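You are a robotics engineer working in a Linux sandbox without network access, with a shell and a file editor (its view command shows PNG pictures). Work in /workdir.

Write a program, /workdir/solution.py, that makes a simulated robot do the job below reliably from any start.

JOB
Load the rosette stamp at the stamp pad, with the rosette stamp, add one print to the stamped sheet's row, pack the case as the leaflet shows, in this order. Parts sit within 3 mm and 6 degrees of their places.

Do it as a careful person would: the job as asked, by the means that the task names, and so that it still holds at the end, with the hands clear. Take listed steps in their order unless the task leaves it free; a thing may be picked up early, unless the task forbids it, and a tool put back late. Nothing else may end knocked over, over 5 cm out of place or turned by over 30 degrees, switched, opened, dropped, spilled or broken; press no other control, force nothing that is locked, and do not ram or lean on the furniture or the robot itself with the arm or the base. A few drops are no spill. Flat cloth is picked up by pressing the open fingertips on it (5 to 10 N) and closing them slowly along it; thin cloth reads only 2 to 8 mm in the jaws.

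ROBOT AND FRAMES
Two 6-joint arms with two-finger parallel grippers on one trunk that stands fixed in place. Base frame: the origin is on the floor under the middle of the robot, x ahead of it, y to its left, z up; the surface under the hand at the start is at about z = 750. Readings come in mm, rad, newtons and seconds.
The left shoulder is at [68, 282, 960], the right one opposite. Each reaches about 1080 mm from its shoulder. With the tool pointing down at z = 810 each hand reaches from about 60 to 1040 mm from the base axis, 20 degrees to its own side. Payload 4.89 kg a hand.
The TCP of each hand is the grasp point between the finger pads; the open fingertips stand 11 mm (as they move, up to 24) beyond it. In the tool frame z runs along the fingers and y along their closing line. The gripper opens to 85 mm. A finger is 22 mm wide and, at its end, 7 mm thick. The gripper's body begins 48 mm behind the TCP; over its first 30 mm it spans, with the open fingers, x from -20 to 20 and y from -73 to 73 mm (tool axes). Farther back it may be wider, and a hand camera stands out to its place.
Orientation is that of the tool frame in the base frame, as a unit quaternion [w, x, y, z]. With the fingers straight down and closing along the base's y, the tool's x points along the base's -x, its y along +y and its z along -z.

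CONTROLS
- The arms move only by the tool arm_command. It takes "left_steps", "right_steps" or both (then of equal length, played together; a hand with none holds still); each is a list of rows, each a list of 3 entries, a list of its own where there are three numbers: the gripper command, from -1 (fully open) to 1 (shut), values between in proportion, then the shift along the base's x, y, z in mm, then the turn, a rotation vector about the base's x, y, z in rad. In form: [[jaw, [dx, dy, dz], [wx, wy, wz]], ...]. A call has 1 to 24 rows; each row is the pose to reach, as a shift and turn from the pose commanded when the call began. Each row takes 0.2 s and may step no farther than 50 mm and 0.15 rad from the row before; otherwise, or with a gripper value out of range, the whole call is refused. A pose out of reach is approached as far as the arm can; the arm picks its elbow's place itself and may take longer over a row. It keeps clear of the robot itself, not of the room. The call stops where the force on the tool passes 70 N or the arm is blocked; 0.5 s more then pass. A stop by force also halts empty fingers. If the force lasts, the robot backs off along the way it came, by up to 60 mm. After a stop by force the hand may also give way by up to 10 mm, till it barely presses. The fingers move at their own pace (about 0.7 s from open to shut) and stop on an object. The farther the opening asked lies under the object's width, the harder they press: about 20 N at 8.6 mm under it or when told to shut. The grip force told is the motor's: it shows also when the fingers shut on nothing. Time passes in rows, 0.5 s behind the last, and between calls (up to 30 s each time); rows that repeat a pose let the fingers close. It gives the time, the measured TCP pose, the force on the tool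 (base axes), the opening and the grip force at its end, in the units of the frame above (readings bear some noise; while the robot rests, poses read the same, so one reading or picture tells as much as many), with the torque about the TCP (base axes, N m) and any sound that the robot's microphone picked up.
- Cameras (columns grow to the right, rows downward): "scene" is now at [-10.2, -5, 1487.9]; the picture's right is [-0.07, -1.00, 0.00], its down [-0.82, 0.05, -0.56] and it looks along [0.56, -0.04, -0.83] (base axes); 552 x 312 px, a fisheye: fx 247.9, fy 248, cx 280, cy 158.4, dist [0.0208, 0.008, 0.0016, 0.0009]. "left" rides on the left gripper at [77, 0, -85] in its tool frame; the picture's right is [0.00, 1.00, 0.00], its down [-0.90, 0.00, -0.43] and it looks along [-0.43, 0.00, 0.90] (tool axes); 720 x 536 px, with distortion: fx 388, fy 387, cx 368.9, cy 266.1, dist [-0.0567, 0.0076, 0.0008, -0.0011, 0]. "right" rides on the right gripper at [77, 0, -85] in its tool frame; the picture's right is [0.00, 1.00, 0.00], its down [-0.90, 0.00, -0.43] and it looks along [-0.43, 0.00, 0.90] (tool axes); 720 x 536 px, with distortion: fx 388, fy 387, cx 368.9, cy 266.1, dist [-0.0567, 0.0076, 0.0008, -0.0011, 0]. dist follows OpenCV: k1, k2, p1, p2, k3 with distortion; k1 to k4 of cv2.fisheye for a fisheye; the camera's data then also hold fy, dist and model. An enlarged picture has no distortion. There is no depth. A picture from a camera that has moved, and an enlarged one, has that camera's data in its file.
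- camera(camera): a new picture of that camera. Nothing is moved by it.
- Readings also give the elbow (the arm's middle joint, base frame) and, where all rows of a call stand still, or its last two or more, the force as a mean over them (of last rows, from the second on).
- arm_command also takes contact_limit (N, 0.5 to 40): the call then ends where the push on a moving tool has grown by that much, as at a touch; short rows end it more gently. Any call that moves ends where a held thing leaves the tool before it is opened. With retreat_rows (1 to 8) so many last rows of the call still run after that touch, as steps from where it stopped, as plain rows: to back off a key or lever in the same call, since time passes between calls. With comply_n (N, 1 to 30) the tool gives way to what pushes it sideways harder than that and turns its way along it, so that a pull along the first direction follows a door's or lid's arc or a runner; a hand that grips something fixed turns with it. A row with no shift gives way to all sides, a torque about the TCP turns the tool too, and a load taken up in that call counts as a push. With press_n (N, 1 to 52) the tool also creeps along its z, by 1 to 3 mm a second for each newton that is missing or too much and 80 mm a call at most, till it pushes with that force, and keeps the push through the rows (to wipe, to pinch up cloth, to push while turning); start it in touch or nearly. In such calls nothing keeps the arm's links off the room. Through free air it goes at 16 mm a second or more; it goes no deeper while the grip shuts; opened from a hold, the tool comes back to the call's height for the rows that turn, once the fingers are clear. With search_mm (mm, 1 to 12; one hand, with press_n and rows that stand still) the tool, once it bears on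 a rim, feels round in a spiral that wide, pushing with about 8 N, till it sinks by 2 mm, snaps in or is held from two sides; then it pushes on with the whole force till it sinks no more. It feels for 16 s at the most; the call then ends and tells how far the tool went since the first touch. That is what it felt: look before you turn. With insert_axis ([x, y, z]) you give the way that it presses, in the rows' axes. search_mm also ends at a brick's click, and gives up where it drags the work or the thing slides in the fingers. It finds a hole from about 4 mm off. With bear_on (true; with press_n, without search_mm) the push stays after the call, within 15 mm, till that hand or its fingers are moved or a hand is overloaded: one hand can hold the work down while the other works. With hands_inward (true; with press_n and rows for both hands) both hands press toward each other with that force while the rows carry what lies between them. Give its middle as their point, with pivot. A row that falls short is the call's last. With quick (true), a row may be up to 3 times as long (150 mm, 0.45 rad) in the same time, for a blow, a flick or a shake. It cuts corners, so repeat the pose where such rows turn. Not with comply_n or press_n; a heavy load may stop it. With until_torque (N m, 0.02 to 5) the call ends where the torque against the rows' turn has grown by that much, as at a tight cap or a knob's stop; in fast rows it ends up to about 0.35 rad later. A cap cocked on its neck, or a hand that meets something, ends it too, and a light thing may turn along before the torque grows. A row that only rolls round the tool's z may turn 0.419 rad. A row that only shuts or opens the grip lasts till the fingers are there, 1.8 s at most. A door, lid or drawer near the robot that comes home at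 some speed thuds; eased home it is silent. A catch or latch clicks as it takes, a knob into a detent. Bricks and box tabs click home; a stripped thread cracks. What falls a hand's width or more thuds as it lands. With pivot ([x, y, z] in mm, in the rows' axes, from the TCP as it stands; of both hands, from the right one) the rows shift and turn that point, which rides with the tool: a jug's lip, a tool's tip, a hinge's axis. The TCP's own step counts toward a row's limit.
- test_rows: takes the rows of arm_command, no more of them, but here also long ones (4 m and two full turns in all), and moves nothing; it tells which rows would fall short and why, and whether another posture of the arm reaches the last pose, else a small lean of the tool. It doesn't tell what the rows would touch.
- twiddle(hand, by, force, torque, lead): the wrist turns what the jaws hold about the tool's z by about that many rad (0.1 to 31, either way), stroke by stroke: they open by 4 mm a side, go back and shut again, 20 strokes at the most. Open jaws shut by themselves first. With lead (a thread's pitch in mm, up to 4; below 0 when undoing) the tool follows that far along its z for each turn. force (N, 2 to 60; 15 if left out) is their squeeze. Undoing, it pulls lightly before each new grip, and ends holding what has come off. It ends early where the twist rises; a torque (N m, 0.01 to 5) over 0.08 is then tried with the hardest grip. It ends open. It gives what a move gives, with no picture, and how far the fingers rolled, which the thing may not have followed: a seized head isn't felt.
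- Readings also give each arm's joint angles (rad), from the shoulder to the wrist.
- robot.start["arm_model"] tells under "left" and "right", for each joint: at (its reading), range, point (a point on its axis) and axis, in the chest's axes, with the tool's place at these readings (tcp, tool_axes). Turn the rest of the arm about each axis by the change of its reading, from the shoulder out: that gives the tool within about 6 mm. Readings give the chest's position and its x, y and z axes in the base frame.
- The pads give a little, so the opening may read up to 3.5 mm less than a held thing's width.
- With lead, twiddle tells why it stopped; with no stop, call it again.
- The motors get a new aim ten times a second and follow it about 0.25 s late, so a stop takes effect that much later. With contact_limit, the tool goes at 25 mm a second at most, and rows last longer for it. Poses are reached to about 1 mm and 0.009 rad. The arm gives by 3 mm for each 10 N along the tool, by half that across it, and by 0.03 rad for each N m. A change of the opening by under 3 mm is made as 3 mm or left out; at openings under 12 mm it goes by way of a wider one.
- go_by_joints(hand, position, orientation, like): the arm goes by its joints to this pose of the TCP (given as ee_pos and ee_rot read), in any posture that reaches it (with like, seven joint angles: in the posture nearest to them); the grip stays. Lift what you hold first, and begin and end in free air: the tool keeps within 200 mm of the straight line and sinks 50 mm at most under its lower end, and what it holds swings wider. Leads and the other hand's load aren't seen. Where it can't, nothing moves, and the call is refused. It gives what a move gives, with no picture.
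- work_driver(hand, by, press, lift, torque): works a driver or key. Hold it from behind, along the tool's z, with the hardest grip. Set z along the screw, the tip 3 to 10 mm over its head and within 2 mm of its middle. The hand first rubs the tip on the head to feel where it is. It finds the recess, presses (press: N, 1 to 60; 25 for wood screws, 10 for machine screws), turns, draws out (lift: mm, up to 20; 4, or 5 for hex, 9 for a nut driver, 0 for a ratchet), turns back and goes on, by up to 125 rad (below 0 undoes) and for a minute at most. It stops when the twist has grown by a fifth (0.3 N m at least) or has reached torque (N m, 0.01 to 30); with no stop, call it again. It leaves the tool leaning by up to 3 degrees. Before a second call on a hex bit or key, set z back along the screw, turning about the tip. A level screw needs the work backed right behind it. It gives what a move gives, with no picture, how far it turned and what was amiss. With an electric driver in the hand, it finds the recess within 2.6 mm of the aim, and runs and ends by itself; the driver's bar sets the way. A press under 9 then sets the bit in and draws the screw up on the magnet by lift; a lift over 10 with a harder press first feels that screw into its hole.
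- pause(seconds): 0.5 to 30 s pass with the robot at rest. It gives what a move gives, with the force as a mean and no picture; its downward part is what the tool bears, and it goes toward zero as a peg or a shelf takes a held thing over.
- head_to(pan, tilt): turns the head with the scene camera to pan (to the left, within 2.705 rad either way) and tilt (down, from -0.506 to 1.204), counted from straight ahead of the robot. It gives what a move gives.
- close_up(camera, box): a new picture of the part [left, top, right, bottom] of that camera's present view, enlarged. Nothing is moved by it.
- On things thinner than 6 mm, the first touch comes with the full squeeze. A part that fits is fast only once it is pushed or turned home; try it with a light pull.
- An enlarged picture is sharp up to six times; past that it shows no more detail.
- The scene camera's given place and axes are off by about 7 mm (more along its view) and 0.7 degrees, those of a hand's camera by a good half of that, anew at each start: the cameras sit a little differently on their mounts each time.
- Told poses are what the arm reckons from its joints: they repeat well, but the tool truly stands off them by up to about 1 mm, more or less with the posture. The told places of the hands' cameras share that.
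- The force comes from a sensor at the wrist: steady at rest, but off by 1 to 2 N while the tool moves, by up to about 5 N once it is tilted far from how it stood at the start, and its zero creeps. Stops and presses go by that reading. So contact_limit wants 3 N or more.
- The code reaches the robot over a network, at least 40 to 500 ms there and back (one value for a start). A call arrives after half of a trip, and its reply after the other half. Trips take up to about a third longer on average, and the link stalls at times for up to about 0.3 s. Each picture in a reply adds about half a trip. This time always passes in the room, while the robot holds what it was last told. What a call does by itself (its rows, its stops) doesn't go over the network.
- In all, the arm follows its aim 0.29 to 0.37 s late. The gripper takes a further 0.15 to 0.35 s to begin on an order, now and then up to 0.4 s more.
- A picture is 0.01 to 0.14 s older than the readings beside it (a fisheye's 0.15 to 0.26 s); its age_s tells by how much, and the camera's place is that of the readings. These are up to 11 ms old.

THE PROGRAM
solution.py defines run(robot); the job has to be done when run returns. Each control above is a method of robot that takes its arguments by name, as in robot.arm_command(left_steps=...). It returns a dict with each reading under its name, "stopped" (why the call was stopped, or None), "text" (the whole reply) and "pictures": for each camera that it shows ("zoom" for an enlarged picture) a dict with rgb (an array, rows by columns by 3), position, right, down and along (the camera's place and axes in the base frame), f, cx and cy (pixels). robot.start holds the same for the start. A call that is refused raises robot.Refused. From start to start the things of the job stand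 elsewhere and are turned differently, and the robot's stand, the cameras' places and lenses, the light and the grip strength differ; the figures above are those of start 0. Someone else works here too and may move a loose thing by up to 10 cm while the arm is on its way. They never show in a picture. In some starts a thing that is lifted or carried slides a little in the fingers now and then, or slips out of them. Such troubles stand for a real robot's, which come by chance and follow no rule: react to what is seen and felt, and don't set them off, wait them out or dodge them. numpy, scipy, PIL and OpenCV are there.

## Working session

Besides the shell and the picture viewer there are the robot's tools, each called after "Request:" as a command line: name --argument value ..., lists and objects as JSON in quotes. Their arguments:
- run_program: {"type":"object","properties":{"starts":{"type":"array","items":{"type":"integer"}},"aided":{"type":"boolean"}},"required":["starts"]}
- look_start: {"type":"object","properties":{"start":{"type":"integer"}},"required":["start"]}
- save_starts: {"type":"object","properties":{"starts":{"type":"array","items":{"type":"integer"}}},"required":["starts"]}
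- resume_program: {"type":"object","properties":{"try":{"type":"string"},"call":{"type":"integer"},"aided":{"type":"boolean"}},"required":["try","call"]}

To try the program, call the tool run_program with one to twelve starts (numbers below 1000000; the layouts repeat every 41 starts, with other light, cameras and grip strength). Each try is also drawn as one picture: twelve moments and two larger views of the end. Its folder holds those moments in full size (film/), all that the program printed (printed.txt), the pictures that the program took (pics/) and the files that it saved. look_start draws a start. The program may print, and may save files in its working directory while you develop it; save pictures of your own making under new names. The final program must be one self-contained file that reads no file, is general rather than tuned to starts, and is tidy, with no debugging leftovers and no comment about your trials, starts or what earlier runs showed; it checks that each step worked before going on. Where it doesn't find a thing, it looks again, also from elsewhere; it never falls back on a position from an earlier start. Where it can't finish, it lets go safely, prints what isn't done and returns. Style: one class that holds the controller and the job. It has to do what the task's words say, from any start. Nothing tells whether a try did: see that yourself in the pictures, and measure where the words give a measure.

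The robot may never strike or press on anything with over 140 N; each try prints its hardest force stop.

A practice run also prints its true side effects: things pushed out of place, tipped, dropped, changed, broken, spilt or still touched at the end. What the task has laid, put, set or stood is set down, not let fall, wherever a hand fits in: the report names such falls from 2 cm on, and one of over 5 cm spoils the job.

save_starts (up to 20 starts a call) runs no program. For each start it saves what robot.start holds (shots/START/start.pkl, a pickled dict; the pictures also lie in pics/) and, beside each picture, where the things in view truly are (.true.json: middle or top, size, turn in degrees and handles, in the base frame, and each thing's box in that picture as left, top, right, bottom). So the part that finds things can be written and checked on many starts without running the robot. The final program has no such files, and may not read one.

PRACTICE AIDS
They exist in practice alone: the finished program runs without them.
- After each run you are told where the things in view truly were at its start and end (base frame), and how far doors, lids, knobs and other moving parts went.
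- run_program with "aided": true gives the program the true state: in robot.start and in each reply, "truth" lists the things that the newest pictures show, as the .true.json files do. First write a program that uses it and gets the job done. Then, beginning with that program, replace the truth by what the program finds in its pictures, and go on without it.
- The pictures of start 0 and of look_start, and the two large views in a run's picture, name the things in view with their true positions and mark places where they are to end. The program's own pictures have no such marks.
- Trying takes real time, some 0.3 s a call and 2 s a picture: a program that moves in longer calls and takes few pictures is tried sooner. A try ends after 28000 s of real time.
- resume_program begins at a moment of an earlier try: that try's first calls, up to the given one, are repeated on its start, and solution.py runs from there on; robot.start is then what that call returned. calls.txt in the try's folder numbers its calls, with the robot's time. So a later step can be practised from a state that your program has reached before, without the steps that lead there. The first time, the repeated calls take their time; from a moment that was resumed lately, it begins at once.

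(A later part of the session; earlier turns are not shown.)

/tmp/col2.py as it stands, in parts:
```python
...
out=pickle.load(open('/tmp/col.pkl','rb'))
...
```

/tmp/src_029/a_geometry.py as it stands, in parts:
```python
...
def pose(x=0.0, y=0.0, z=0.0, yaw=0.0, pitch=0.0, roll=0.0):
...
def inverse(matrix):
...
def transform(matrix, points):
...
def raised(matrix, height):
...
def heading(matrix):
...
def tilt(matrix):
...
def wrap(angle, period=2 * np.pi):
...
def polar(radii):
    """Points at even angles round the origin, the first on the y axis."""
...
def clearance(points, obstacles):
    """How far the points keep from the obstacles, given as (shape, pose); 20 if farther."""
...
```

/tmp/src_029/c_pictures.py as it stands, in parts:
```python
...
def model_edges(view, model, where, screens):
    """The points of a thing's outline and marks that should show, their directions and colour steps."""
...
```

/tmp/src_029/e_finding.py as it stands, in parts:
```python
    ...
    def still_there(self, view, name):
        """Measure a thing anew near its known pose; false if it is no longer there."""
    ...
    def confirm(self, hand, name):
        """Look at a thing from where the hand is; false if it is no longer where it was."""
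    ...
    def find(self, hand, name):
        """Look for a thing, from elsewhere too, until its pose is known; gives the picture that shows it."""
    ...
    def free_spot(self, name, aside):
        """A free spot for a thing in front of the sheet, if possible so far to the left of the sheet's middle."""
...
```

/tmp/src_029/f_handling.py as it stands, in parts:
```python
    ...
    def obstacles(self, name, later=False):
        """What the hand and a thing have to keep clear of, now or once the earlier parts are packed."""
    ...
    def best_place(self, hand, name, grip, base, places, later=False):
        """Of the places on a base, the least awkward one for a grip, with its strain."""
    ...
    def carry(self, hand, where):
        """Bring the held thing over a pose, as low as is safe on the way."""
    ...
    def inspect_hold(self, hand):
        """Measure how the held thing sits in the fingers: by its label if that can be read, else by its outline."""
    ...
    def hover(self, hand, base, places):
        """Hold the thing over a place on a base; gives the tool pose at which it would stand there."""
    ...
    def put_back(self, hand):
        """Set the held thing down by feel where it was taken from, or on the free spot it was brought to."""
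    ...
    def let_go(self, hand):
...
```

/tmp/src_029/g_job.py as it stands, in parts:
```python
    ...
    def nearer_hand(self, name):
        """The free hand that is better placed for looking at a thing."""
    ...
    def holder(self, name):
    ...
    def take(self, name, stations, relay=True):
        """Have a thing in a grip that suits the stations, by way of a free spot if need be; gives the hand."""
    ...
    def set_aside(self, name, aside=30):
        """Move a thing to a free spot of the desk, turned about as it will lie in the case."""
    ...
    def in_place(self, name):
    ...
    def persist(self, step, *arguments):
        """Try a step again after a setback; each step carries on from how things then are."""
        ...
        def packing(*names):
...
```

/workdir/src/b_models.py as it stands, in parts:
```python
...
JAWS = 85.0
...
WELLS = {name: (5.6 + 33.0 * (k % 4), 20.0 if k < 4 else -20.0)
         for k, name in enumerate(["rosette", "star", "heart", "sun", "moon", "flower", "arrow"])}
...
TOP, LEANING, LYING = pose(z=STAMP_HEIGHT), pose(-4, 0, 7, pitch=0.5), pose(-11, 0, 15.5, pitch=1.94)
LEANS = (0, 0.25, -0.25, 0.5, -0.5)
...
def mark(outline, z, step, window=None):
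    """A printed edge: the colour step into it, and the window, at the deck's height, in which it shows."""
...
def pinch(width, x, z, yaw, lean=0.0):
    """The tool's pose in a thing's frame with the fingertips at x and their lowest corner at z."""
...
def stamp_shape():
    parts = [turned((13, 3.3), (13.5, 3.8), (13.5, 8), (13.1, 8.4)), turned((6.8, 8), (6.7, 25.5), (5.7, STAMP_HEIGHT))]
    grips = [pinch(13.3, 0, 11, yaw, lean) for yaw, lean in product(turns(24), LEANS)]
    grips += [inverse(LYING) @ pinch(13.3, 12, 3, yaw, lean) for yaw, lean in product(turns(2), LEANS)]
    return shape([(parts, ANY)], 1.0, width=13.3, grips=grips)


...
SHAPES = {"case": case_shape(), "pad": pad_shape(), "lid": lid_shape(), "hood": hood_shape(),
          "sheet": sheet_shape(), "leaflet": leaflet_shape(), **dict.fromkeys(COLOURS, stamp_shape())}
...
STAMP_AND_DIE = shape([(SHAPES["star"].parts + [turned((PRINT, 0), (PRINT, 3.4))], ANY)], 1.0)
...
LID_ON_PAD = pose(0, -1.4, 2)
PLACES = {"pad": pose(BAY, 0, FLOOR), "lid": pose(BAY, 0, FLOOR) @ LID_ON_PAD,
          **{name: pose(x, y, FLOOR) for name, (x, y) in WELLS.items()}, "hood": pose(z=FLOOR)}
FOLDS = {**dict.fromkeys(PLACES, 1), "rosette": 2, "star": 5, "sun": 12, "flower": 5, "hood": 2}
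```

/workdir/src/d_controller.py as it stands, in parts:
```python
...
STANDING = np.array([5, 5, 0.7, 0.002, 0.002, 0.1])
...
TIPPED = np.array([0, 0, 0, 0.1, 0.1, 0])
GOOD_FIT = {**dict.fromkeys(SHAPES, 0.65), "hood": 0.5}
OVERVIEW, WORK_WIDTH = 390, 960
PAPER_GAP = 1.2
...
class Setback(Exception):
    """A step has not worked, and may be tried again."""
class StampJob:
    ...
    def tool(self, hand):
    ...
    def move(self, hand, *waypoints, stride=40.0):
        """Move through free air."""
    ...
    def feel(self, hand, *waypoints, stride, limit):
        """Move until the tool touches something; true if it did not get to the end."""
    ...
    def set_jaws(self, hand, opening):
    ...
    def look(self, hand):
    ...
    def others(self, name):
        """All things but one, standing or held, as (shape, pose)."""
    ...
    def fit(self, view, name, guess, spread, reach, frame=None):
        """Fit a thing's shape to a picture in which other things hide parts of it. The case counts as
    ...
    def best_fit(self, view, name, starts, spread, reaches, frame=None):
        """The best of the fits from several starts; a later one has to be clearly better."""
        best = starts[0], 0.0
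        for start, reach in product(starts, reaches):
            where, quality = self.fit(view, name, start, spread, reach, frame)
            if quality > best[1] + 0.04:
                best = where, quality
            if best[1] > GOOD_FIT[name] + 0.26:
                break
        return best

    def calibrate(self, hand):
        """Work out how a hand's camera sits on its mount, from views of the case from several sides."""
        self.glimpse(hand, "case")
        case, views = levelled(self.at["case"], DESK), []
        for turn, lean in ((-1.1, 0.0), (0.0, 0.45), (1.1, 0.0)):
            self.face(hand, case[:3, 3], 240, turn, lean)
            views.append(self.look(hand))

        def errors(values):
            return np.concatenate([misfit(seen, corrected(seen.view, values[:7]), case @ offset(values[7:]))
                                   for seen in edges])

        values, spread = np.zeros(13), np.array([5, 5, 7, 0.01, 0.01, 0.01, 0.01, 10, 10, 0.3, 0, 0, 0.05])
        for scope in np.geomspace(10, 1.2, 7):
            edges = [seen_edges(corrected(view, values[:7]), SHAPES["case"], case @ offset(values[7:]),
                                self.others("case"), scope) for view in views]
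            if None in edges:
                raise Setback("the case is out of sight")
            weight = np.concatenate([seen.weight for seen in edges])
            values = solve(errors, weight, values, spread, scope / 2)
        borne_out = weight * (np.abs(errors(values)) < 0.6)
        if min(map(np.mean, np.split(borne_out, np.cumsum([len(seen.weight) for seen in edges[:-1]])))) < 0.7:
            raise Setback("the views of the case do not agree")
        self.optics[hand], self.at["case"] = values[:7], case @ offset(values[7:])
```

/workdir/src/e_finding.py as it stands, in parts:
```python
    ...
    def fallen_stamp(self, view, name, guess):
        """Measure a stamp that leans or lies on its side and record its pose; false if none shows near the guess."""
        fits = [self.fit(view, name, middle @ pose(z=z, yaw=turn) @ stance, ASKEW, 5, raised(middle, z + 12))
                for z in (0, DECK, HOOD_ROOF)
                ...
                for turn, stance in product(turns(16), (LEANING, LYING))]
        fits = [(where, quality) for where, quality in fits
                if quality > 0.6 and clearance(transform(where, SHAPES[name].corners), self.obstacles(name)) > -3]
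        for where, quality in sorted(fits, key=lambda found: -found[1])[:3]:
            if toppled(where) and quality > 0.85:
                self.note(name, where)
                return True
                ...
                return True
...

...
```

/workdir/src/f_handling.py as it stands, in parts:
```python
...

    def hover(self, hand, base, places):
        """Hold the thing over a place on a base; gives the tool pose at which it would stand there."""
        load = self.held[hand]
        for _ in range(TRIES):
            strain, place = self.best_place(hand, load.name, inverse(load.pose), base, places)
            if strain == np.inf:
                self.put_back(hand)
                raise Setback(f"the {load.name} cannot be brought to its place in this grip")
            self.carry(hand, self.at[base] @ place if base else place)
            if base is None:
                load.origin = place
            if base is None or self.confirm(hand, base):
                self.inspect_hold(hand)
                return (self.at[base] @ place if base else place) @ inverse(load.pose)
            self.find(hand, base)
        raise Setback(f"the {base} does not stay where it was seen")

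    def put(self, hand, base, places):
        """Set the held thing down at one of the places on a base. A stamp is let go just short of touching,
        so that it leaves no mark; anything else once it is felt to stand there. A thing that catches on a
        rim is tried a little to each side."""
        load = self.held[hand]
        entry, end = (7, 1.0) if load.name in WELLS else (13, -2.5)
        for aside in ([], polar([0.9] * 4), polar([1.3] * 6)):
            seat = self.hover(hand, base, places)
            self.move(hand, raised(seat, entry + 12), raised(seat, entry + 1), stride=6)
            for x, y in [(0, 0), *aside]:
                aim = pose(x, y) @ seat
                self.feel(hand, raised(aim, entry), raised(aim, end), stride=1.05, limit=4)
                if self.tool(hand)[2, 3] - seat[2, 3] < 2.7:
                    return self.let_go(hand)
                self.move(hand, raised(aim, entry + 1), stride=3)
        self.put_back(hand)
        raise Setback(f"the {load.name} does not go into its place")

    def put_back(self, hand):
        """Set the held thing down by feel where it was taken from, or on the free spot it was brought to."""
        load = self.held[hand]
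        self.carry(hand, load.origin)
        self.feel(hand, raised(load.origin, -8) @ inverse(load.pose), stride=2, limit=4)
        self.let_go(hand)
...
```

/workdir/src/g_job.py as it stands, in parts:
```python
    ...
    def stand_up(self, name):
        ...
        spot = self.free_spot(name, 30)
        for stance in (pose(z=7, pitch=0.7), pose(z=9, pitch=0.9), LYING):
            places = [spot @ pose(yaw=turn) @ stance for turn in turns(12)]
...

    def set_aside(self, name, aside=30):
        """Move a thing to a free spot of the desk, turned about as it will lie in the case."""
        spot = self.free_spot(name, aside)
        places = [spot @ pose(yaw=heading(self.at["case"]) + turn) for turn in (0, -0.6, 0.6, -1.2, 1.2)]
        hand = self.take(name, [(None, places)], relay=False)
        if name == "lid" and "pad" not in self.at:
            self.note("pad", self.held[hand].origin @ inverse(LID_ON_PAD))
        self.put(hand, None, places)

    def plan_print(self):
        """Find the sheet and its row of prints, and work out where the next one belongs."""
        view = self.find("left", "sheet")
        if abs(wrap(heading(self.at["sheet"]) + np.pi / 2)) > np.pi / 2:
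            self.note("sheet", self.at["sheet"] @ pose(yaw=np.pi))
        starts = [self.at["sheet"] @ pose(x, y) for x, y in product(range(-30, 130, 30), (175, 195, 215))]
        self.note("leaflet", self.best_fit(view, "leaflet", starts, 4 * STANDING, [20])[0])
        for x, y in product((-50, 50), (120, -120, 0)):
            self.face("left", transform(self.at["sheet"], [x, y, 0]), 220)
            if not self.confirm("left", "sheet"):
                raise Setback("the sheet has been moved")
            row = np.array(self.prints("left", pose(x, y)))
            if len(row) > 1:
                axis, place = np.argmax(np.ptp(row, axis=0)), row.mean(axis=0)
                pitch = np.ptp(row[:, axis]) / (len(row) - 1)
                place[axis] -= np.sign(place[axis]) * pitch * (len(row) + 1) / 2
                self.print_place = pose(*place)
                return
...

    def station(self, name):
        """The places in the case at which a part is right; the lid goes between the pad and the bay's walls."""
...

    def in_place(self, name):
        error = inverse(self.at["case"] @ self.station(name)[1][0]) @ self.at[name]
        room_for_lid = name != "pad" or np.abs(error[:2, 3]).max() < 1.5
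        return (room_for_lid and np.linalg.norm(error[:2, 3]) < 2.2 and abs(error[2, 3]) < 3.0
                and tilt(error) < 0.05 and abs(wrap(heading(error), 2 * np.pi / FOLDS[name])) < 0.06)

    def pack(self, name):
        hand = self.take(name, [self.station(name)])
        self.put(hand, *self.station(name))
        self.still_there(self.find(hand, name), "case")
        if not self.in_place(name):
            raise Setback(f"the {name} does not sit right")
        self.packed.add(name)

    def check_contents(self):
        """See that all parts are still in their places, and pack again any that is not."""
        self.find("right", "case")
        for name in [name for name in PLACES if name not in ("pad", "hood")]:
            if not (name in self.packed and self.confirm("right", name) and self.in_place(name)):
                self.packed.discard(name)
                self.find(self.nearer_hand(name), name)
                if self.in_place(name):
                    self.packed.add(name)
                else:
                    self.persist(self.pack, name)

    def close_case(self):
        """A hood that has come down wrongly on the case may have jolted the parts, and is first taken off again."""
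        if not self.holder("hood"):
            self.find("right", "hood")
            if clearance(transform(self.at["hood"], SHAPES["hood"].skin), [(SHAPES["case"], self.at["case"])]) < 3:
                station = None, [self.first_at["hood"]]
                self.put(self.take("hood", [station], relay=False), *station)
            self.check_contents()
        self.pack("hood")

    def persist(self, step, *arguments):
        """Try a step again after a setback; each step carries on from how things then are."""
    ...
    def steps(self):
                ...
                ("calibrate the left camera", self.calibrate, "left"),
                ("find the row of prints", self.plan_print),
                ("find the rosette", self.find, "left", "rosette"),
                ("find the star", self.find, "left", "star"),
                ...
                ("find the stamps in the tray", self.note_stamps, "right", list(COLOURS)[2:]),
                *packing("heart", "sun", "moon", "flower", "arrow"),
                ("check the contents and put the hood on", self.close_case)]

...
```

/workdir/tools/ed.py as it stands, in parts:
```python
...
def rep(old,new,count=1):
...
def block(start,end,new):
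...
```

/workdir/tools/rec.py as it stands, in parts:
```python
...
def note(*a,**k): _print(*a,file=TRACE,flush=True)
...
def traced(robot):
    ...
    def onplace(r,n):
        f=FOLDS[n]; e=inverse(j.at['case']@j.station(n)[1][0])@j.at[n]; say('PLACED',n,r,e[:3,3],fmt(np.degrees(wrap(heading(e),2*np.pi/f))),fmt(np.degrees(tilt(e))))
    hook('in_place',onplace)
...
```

View /tmp/m.png

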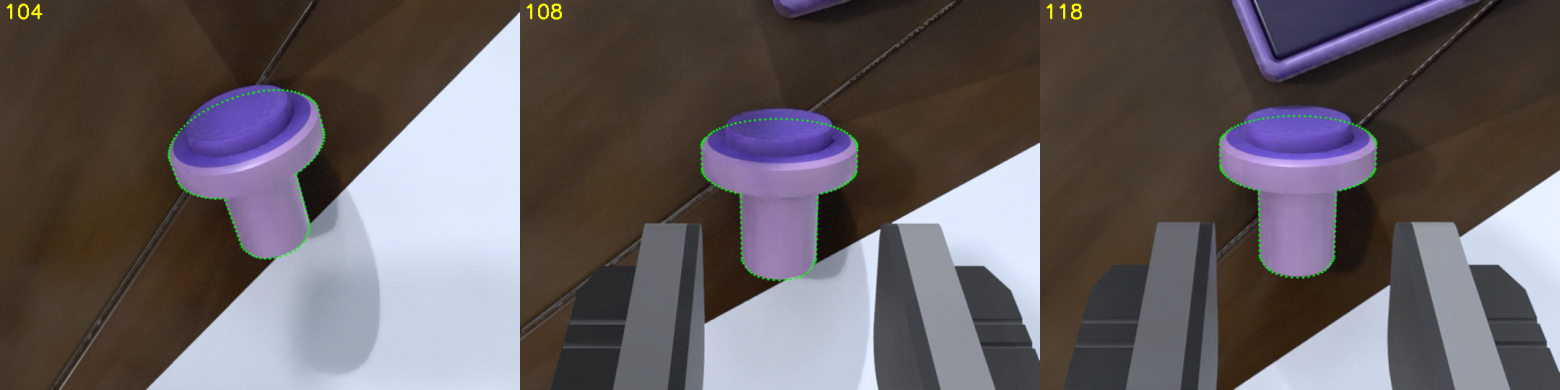

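```bash
cd /workdir/tools && cat ed.py && cat > /tmp/e.py <<'E'
from ed import *
rep('''    grips += [inverse(LYING) @ pinch(13.3, 12, 3, yaw, lean) for yaw, lean in product(turns(2), LEANS)]
''','''    grips += [inverse(LYING) @ pinch(13.3, x, 1.6, yaw, -lean * np.cos(yaw))
              for yaw in turns(2) for x, lean in ((7.5, 0.37), (8.5, 0.25), (13, 0))]
''')
rep('''FOLDS = {''','''COVERED = {"lid": ["pad"], "hood": ["lid", *WELLS]}
FOLDS = {''')
rep('''GOOD_FIT = {**dict.fromkeys(SHAPES, 0.65), "hood": 0.5}
''','''GOOD_FIT = {**dict.fromkeys(SHAPES, 0.65), "pad": 0.55, "hood": 0.5}
BEST_FIT = {**dict.fromkeys(SHAPES, 0.91), "hood": 0.76}
''')
rep('''            if best[1] > GOOD_FIT[name] + 0.26:''','''            if best[1] > BEST_FIT[name]:''')
rep('''        fits = [(where, quality) for where, quality in fits
                if quality > 0.6 and clearance(transform(where, SHAPES[name].corners), self.obstacles(name)) > -3]
''','''        fits = [(where, quality) for where, quality in fits
                if quality > 0.6 and self.support(view, name, where, quality) > 45
                and -3 < clearance(transform(where, STAMP_AND_DIE.corners), self.obstacles(name)) < 9]
''')
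rep('''    def calibrate(self, hand):''','''    def support(self, view, name, where, quality):
        """How many points of a thing's outline bear a fit out."""
        return quality * len(model_edges(view, SHAPES[name], where, self.others(name))[0])

    def calibrate(self, hand):''')
block('    def hover(self','    def put_back(self','''    def hover(self, hand, base, places):
        """Hold the thing over a place on a base; gives the tool pose at which it would stand there.
        If the base has moved, it is looked for; a big thing would block the view and is first put back."""
        load = self.held[hand]
        strain, place = self.best_place(hand, load.name, inverse(load.pose), base, places)
        if strain == np.inf:
            self.put_back(hand)
            raise Setback(f"the {load.name} cannot be brought to its place in this grip")
        self.carry(hand, self.at[base] @ place if base else place)
        if base is None:
            load.origin = place
        elif not self.confirm(hand, base):
            if load.name not in WELLS:
                self.put_back(hand)
            self.find(hand, base)
            raise Setback(f"the {base} has been moved")
        self.inspect_hold(hand)
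        return (self.at[base] @ place if base else place) @ inverse(load.pose)

    def way_in(self, name, base):
        """The shifts from its seat through which a thing comes down. A stamp stops just short of touching, so
        that it leaves no mark. The lid goes round the pad before it is centred in the bay, and keeps to the
        back until the finger there has passed the pad's back wall."""
        if name != "lid" or base is None:
            return [pose(z=z) for z in ((7, 1.0) if name in WELLS else (13, -2.5))]
        x, y = (inverse(self.at[base] @ PLACES["pad"]) @ self.at["pad"])[:2, 3]
        back, front = np.clip([y + 1.3, y - 0.5], -1.2, 1.9)
        way = [(x, back, 13), (x, back, 8), (0, back, 7), (0, back, 3.5), (0, front, 3.3), (0, front, 3.1),
               (0, front, -2.5)]
        return [pose(*self.at[base][:3, :3] @ shift) for shift in way]

    def put(self, hand, base, places):
        """Set the held thing down by feel at one of the places on a base. A thing that catches on a rim is
        tried a little to each side."""
        name = self.held[hand].name
        for aside in ([], polar([0.9] * 4), polar([1.3] * 6)):
            seat = self.hover(hand, base, places)
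            way = [shift @ seat for shift in self.way_in(name, base)]
            self.move(hand, raised(way[0], 12), raised(way[0], 1), stride=6)
            for x, y in [(0, 0), *aside]:
                self.feel(hand, *(pose(x, y) @ step for step in way), stride=1.05, limit=4)
                if self.tool(hand)[2, 3] - seat[2, 3] < 2.7:
                    return self.let_go(hand)
                self.move(hand, raised(self.tool(hand), way[0][2, 3] + 1 - self.tool(hand)[2, 3]), stride=3)
            self.move(hand, raised(self.tool(hand), 20), stride=5)
        self.put_back(hand)
        raise Setback(f"the {name} does not go into its place")

''')
rep('(pose(z=7, pitch=0.7), pose(z=9, pitch=0.9), LYING)','(pose(z=7.5, pitch=0.8), pose(z=9, pitch=0.95), LYING)')
block('    def set_aside(self','        for x, y in product((-50, 50), (120','''    def set_aside(self, name, aside=30):
        """Move a thing to a free spot of the desk, turned about as it will lie in the case, or the hood back
        to where it first stood."""
        places = [self.first_at.get(name)]
        if name != "hood":
            spot = self.free_spot(name, aside)
            places = [spot @ pose(yaw=heading(self.at["case"]) + turn) for turn in (0, -0.6, 0.6, -1.2, 1.2)]
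        hand = self.take(name, [(None, places)], relay=False)
        if name == "lid" and "pad" not in self.at:
            self.note("pad", self.held[hand].origin @ inverse(LID_ON_PAD))
        self.put(hand, None, places)

    def find_sheet(self):
        """Find the sheet, and the leaflet that stands behind it; open fingers would hide the leaflet's sides."""
        self.find("left", "sheet")
        if abs(wrap(heading(self.at["sheet"]) + np.pi / 2)) > np.pi / 2:
            self.note("sheet", self.at["sheet"] @ pose(yaw=np.pi))
        self.set_jaws("left", 0.0)
        view, self.jaws["left"] = self.look("left"), JAWS
        fits = [self.fit(view, "leaflet", self.at["sheet"] @ pose(x, y), 4 * STANDING, 20)
                for x, y in product(range(0, 130, 30), (175, 195, 215))]
        self.note("leaflet", max(fits, key=lambda found: self.support(view, "leaflet", *found))[0])

    def plan_print(self):
        """Find the sheet's row of prints, and work out where the next one belongs."""
''')
rep('''            if not self.confirm("left", "sheet"):
                raise Setback("the sheet has been moved")
''','''            if not self.confirm("left", "sheet"):
                self.find("left", "sheet")
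                raise Setback("the sheet has been moved")
''')
block('    def station(self','    def persist(self','''    def in_place(self, name):
        error = inverse(self.at["case"] @ PLACES[name]) @ self.at[name]
        room_for_lid = name != "pad" or error[1, 3] < 1.3
        return (room_for_lid and np.linalg.norm(error[:2, 3]) < 2.2 and abs(error[2, 3]) < 3.0
                and tilt(error) < 0.05 and abs(wrap(heading(error), 2 * np.pi / FOLDS[name])) < 0.06)

    def pack(self, name):
        if name in COVERED and not self.holder(name):
            self.check_under(name)
        station = "case", [PLACES[name] @ pose(yaw=turn) for turn in turns(FOLDS[name])]
        hand = self.take(name, [station])
        self.put(hand, *station)
        self.still_there(self.find(hand, name), "case")
        if not self.in_place(name):
            raise Setback(f"the {name} does not sit right")
        self.packed.add(name)

    def check_under(self, cover):
        """See that the parts that go under a cover are in their places, and pack again any that is not.
        A cover that has come down wrongly on the case is first taken off."""
        self.find(self.nearer_hand(cover), cover)
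        if clearance(transform(self.at[cover], SHAPES[cover].skin), [(SHAPES["case"], self.at["case"])]) < 8 - 5 * (cover == "hood"):
            self.persist(self.set_aside, cover)
        hand = self.nearer_hand("case")
        self.find(hand, "case")
        for name in COVERED[cover]:
            if not (name in self.packed and self.confirm(hand, name) and self.in_place(name)):
                self.packed.discard(name)
                self.find(self.nearer_hand(name), name)
                if self.in_place(name):
                    self.packed.add(name)
                else:
                    self.persist(self.pack, name)

''')
rep('''                ("find the row of prints", self.plan_print),
''','''                ("find the sheet", self.find_sheet),
                ("find the row of prints", self.plan_print),
''')
rep('''                *packing("heart", "sun", "moon", "flower", "arrow"),
                ("check the contents and put the hood on", self.close_case)]''','''                *packing("heart", "sun", "moon", "flower", "arrow", "hood")]''')
E
PYTHONPATH=. python3 /tmp/e.py; cd ..; sed -i 's/j.station(n)\[1\]\[0\]/PLACES[n]/' tools/rec.py; grep -n "station(" src/*.py tools/*.py
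```

```text
import glob
def rep(old,new,count=1):
    hits=[f for f in sorted(glob.glob('/workdir/src/*.py')) if old in open(f).read()]
    assert len(hits)==1,(hits,old); s=open(hits[0]).read(); assert count==0 or s.count(old)==count,(s.count(old),old); open(hits[0],'w').write(s.replace(old,new))
def block(start,end,new):
    "replace from start up to (not including) end; end None = end of file"
    hits=[f for f in sorted(glob.glob('/workdir/src/*.py')) if start in open(f).read()]
    assert len(hits)==1,(hits,start); s=open(hits[0]).read(); a=s.index(start); b=len(s) if end is None else s.index(end,a+1); open(hits[0],'w').write(s[:a]+new+s[b:])
tools/exp_lid.py:8:      seat=j.hover(h,*j.station('lid')); C=j.at['case'][:3,:3]
```

```bash
cd /workdir; python3 tools/lint.py; wc -l src/*.py
```

```text
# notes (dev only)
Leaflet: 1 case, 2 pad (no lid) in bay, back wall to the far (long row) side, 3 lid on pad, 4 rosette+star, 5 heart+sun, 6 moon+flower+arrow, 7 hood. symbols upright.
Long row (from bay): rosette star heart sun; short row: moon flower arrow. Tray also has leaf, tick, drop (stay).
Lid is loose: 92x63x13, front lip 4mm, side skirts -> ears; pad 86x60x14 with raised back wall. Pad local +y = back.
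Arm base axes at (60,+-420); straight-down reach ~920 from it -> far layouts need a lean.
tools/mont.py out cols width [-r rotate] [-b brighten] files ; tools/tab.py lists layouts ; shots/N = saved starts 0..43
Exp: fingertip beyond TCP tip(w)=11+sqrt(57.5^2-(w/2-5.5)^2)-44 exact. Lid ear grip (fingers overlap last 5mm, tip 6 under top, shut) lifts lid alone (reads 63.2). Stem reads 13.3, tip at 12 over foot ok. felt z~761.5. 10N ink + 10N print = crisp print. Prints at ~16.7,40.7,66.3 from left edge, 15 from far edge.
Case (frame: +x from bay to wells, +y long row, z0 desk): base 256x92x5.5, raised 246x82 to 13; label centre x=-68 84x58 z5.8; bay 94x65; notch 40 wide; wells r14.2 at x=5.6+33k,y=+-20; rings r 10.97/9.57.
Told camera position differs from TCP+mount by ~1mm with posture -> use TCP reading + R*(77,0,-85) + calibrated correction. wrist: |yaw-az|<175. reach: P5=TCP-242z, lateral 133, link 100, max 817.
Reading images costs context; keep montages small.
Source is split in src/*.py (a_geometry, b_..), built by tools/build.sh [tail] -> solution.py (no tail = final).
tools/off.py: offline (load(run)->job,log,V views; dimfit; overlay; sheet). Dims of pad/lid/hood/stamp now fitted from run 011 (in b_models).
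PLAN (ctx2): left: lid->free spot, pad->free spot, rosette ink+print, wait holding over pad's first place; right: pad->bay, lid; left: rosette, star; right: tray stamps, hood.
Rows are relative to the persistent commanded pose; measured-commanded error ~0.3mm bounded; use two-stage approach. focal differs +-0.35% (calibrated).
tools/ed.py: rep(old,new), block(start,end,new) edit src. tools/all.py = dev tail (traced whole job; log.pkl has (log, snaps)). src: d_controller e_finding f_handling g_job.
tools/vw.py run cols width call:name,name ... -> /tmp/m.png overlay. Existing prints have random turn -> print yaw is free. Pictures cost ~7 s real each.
tools/dev.py [run call [patchdict]] builds traced dev program (env G,S = abort limits; resume from an arm_command call). trace in runs/*/trace.txt
1392 133 if clearance(transform(self.at[cover], SHAPES[cover].skin), [(SHAPES["case"], self.at["case"])]) < 8 - 5 * (cover == "hood"):
unused __init__
1456 lines
  162 src/a_geometry.py
  203 src/b_models.py
  238 src/c_pictures.py
  239 src/d_controller.py
  221 src/e_finding.py
  179 src/f_handling.py
  214 src/g_job.py
 1456 total
```

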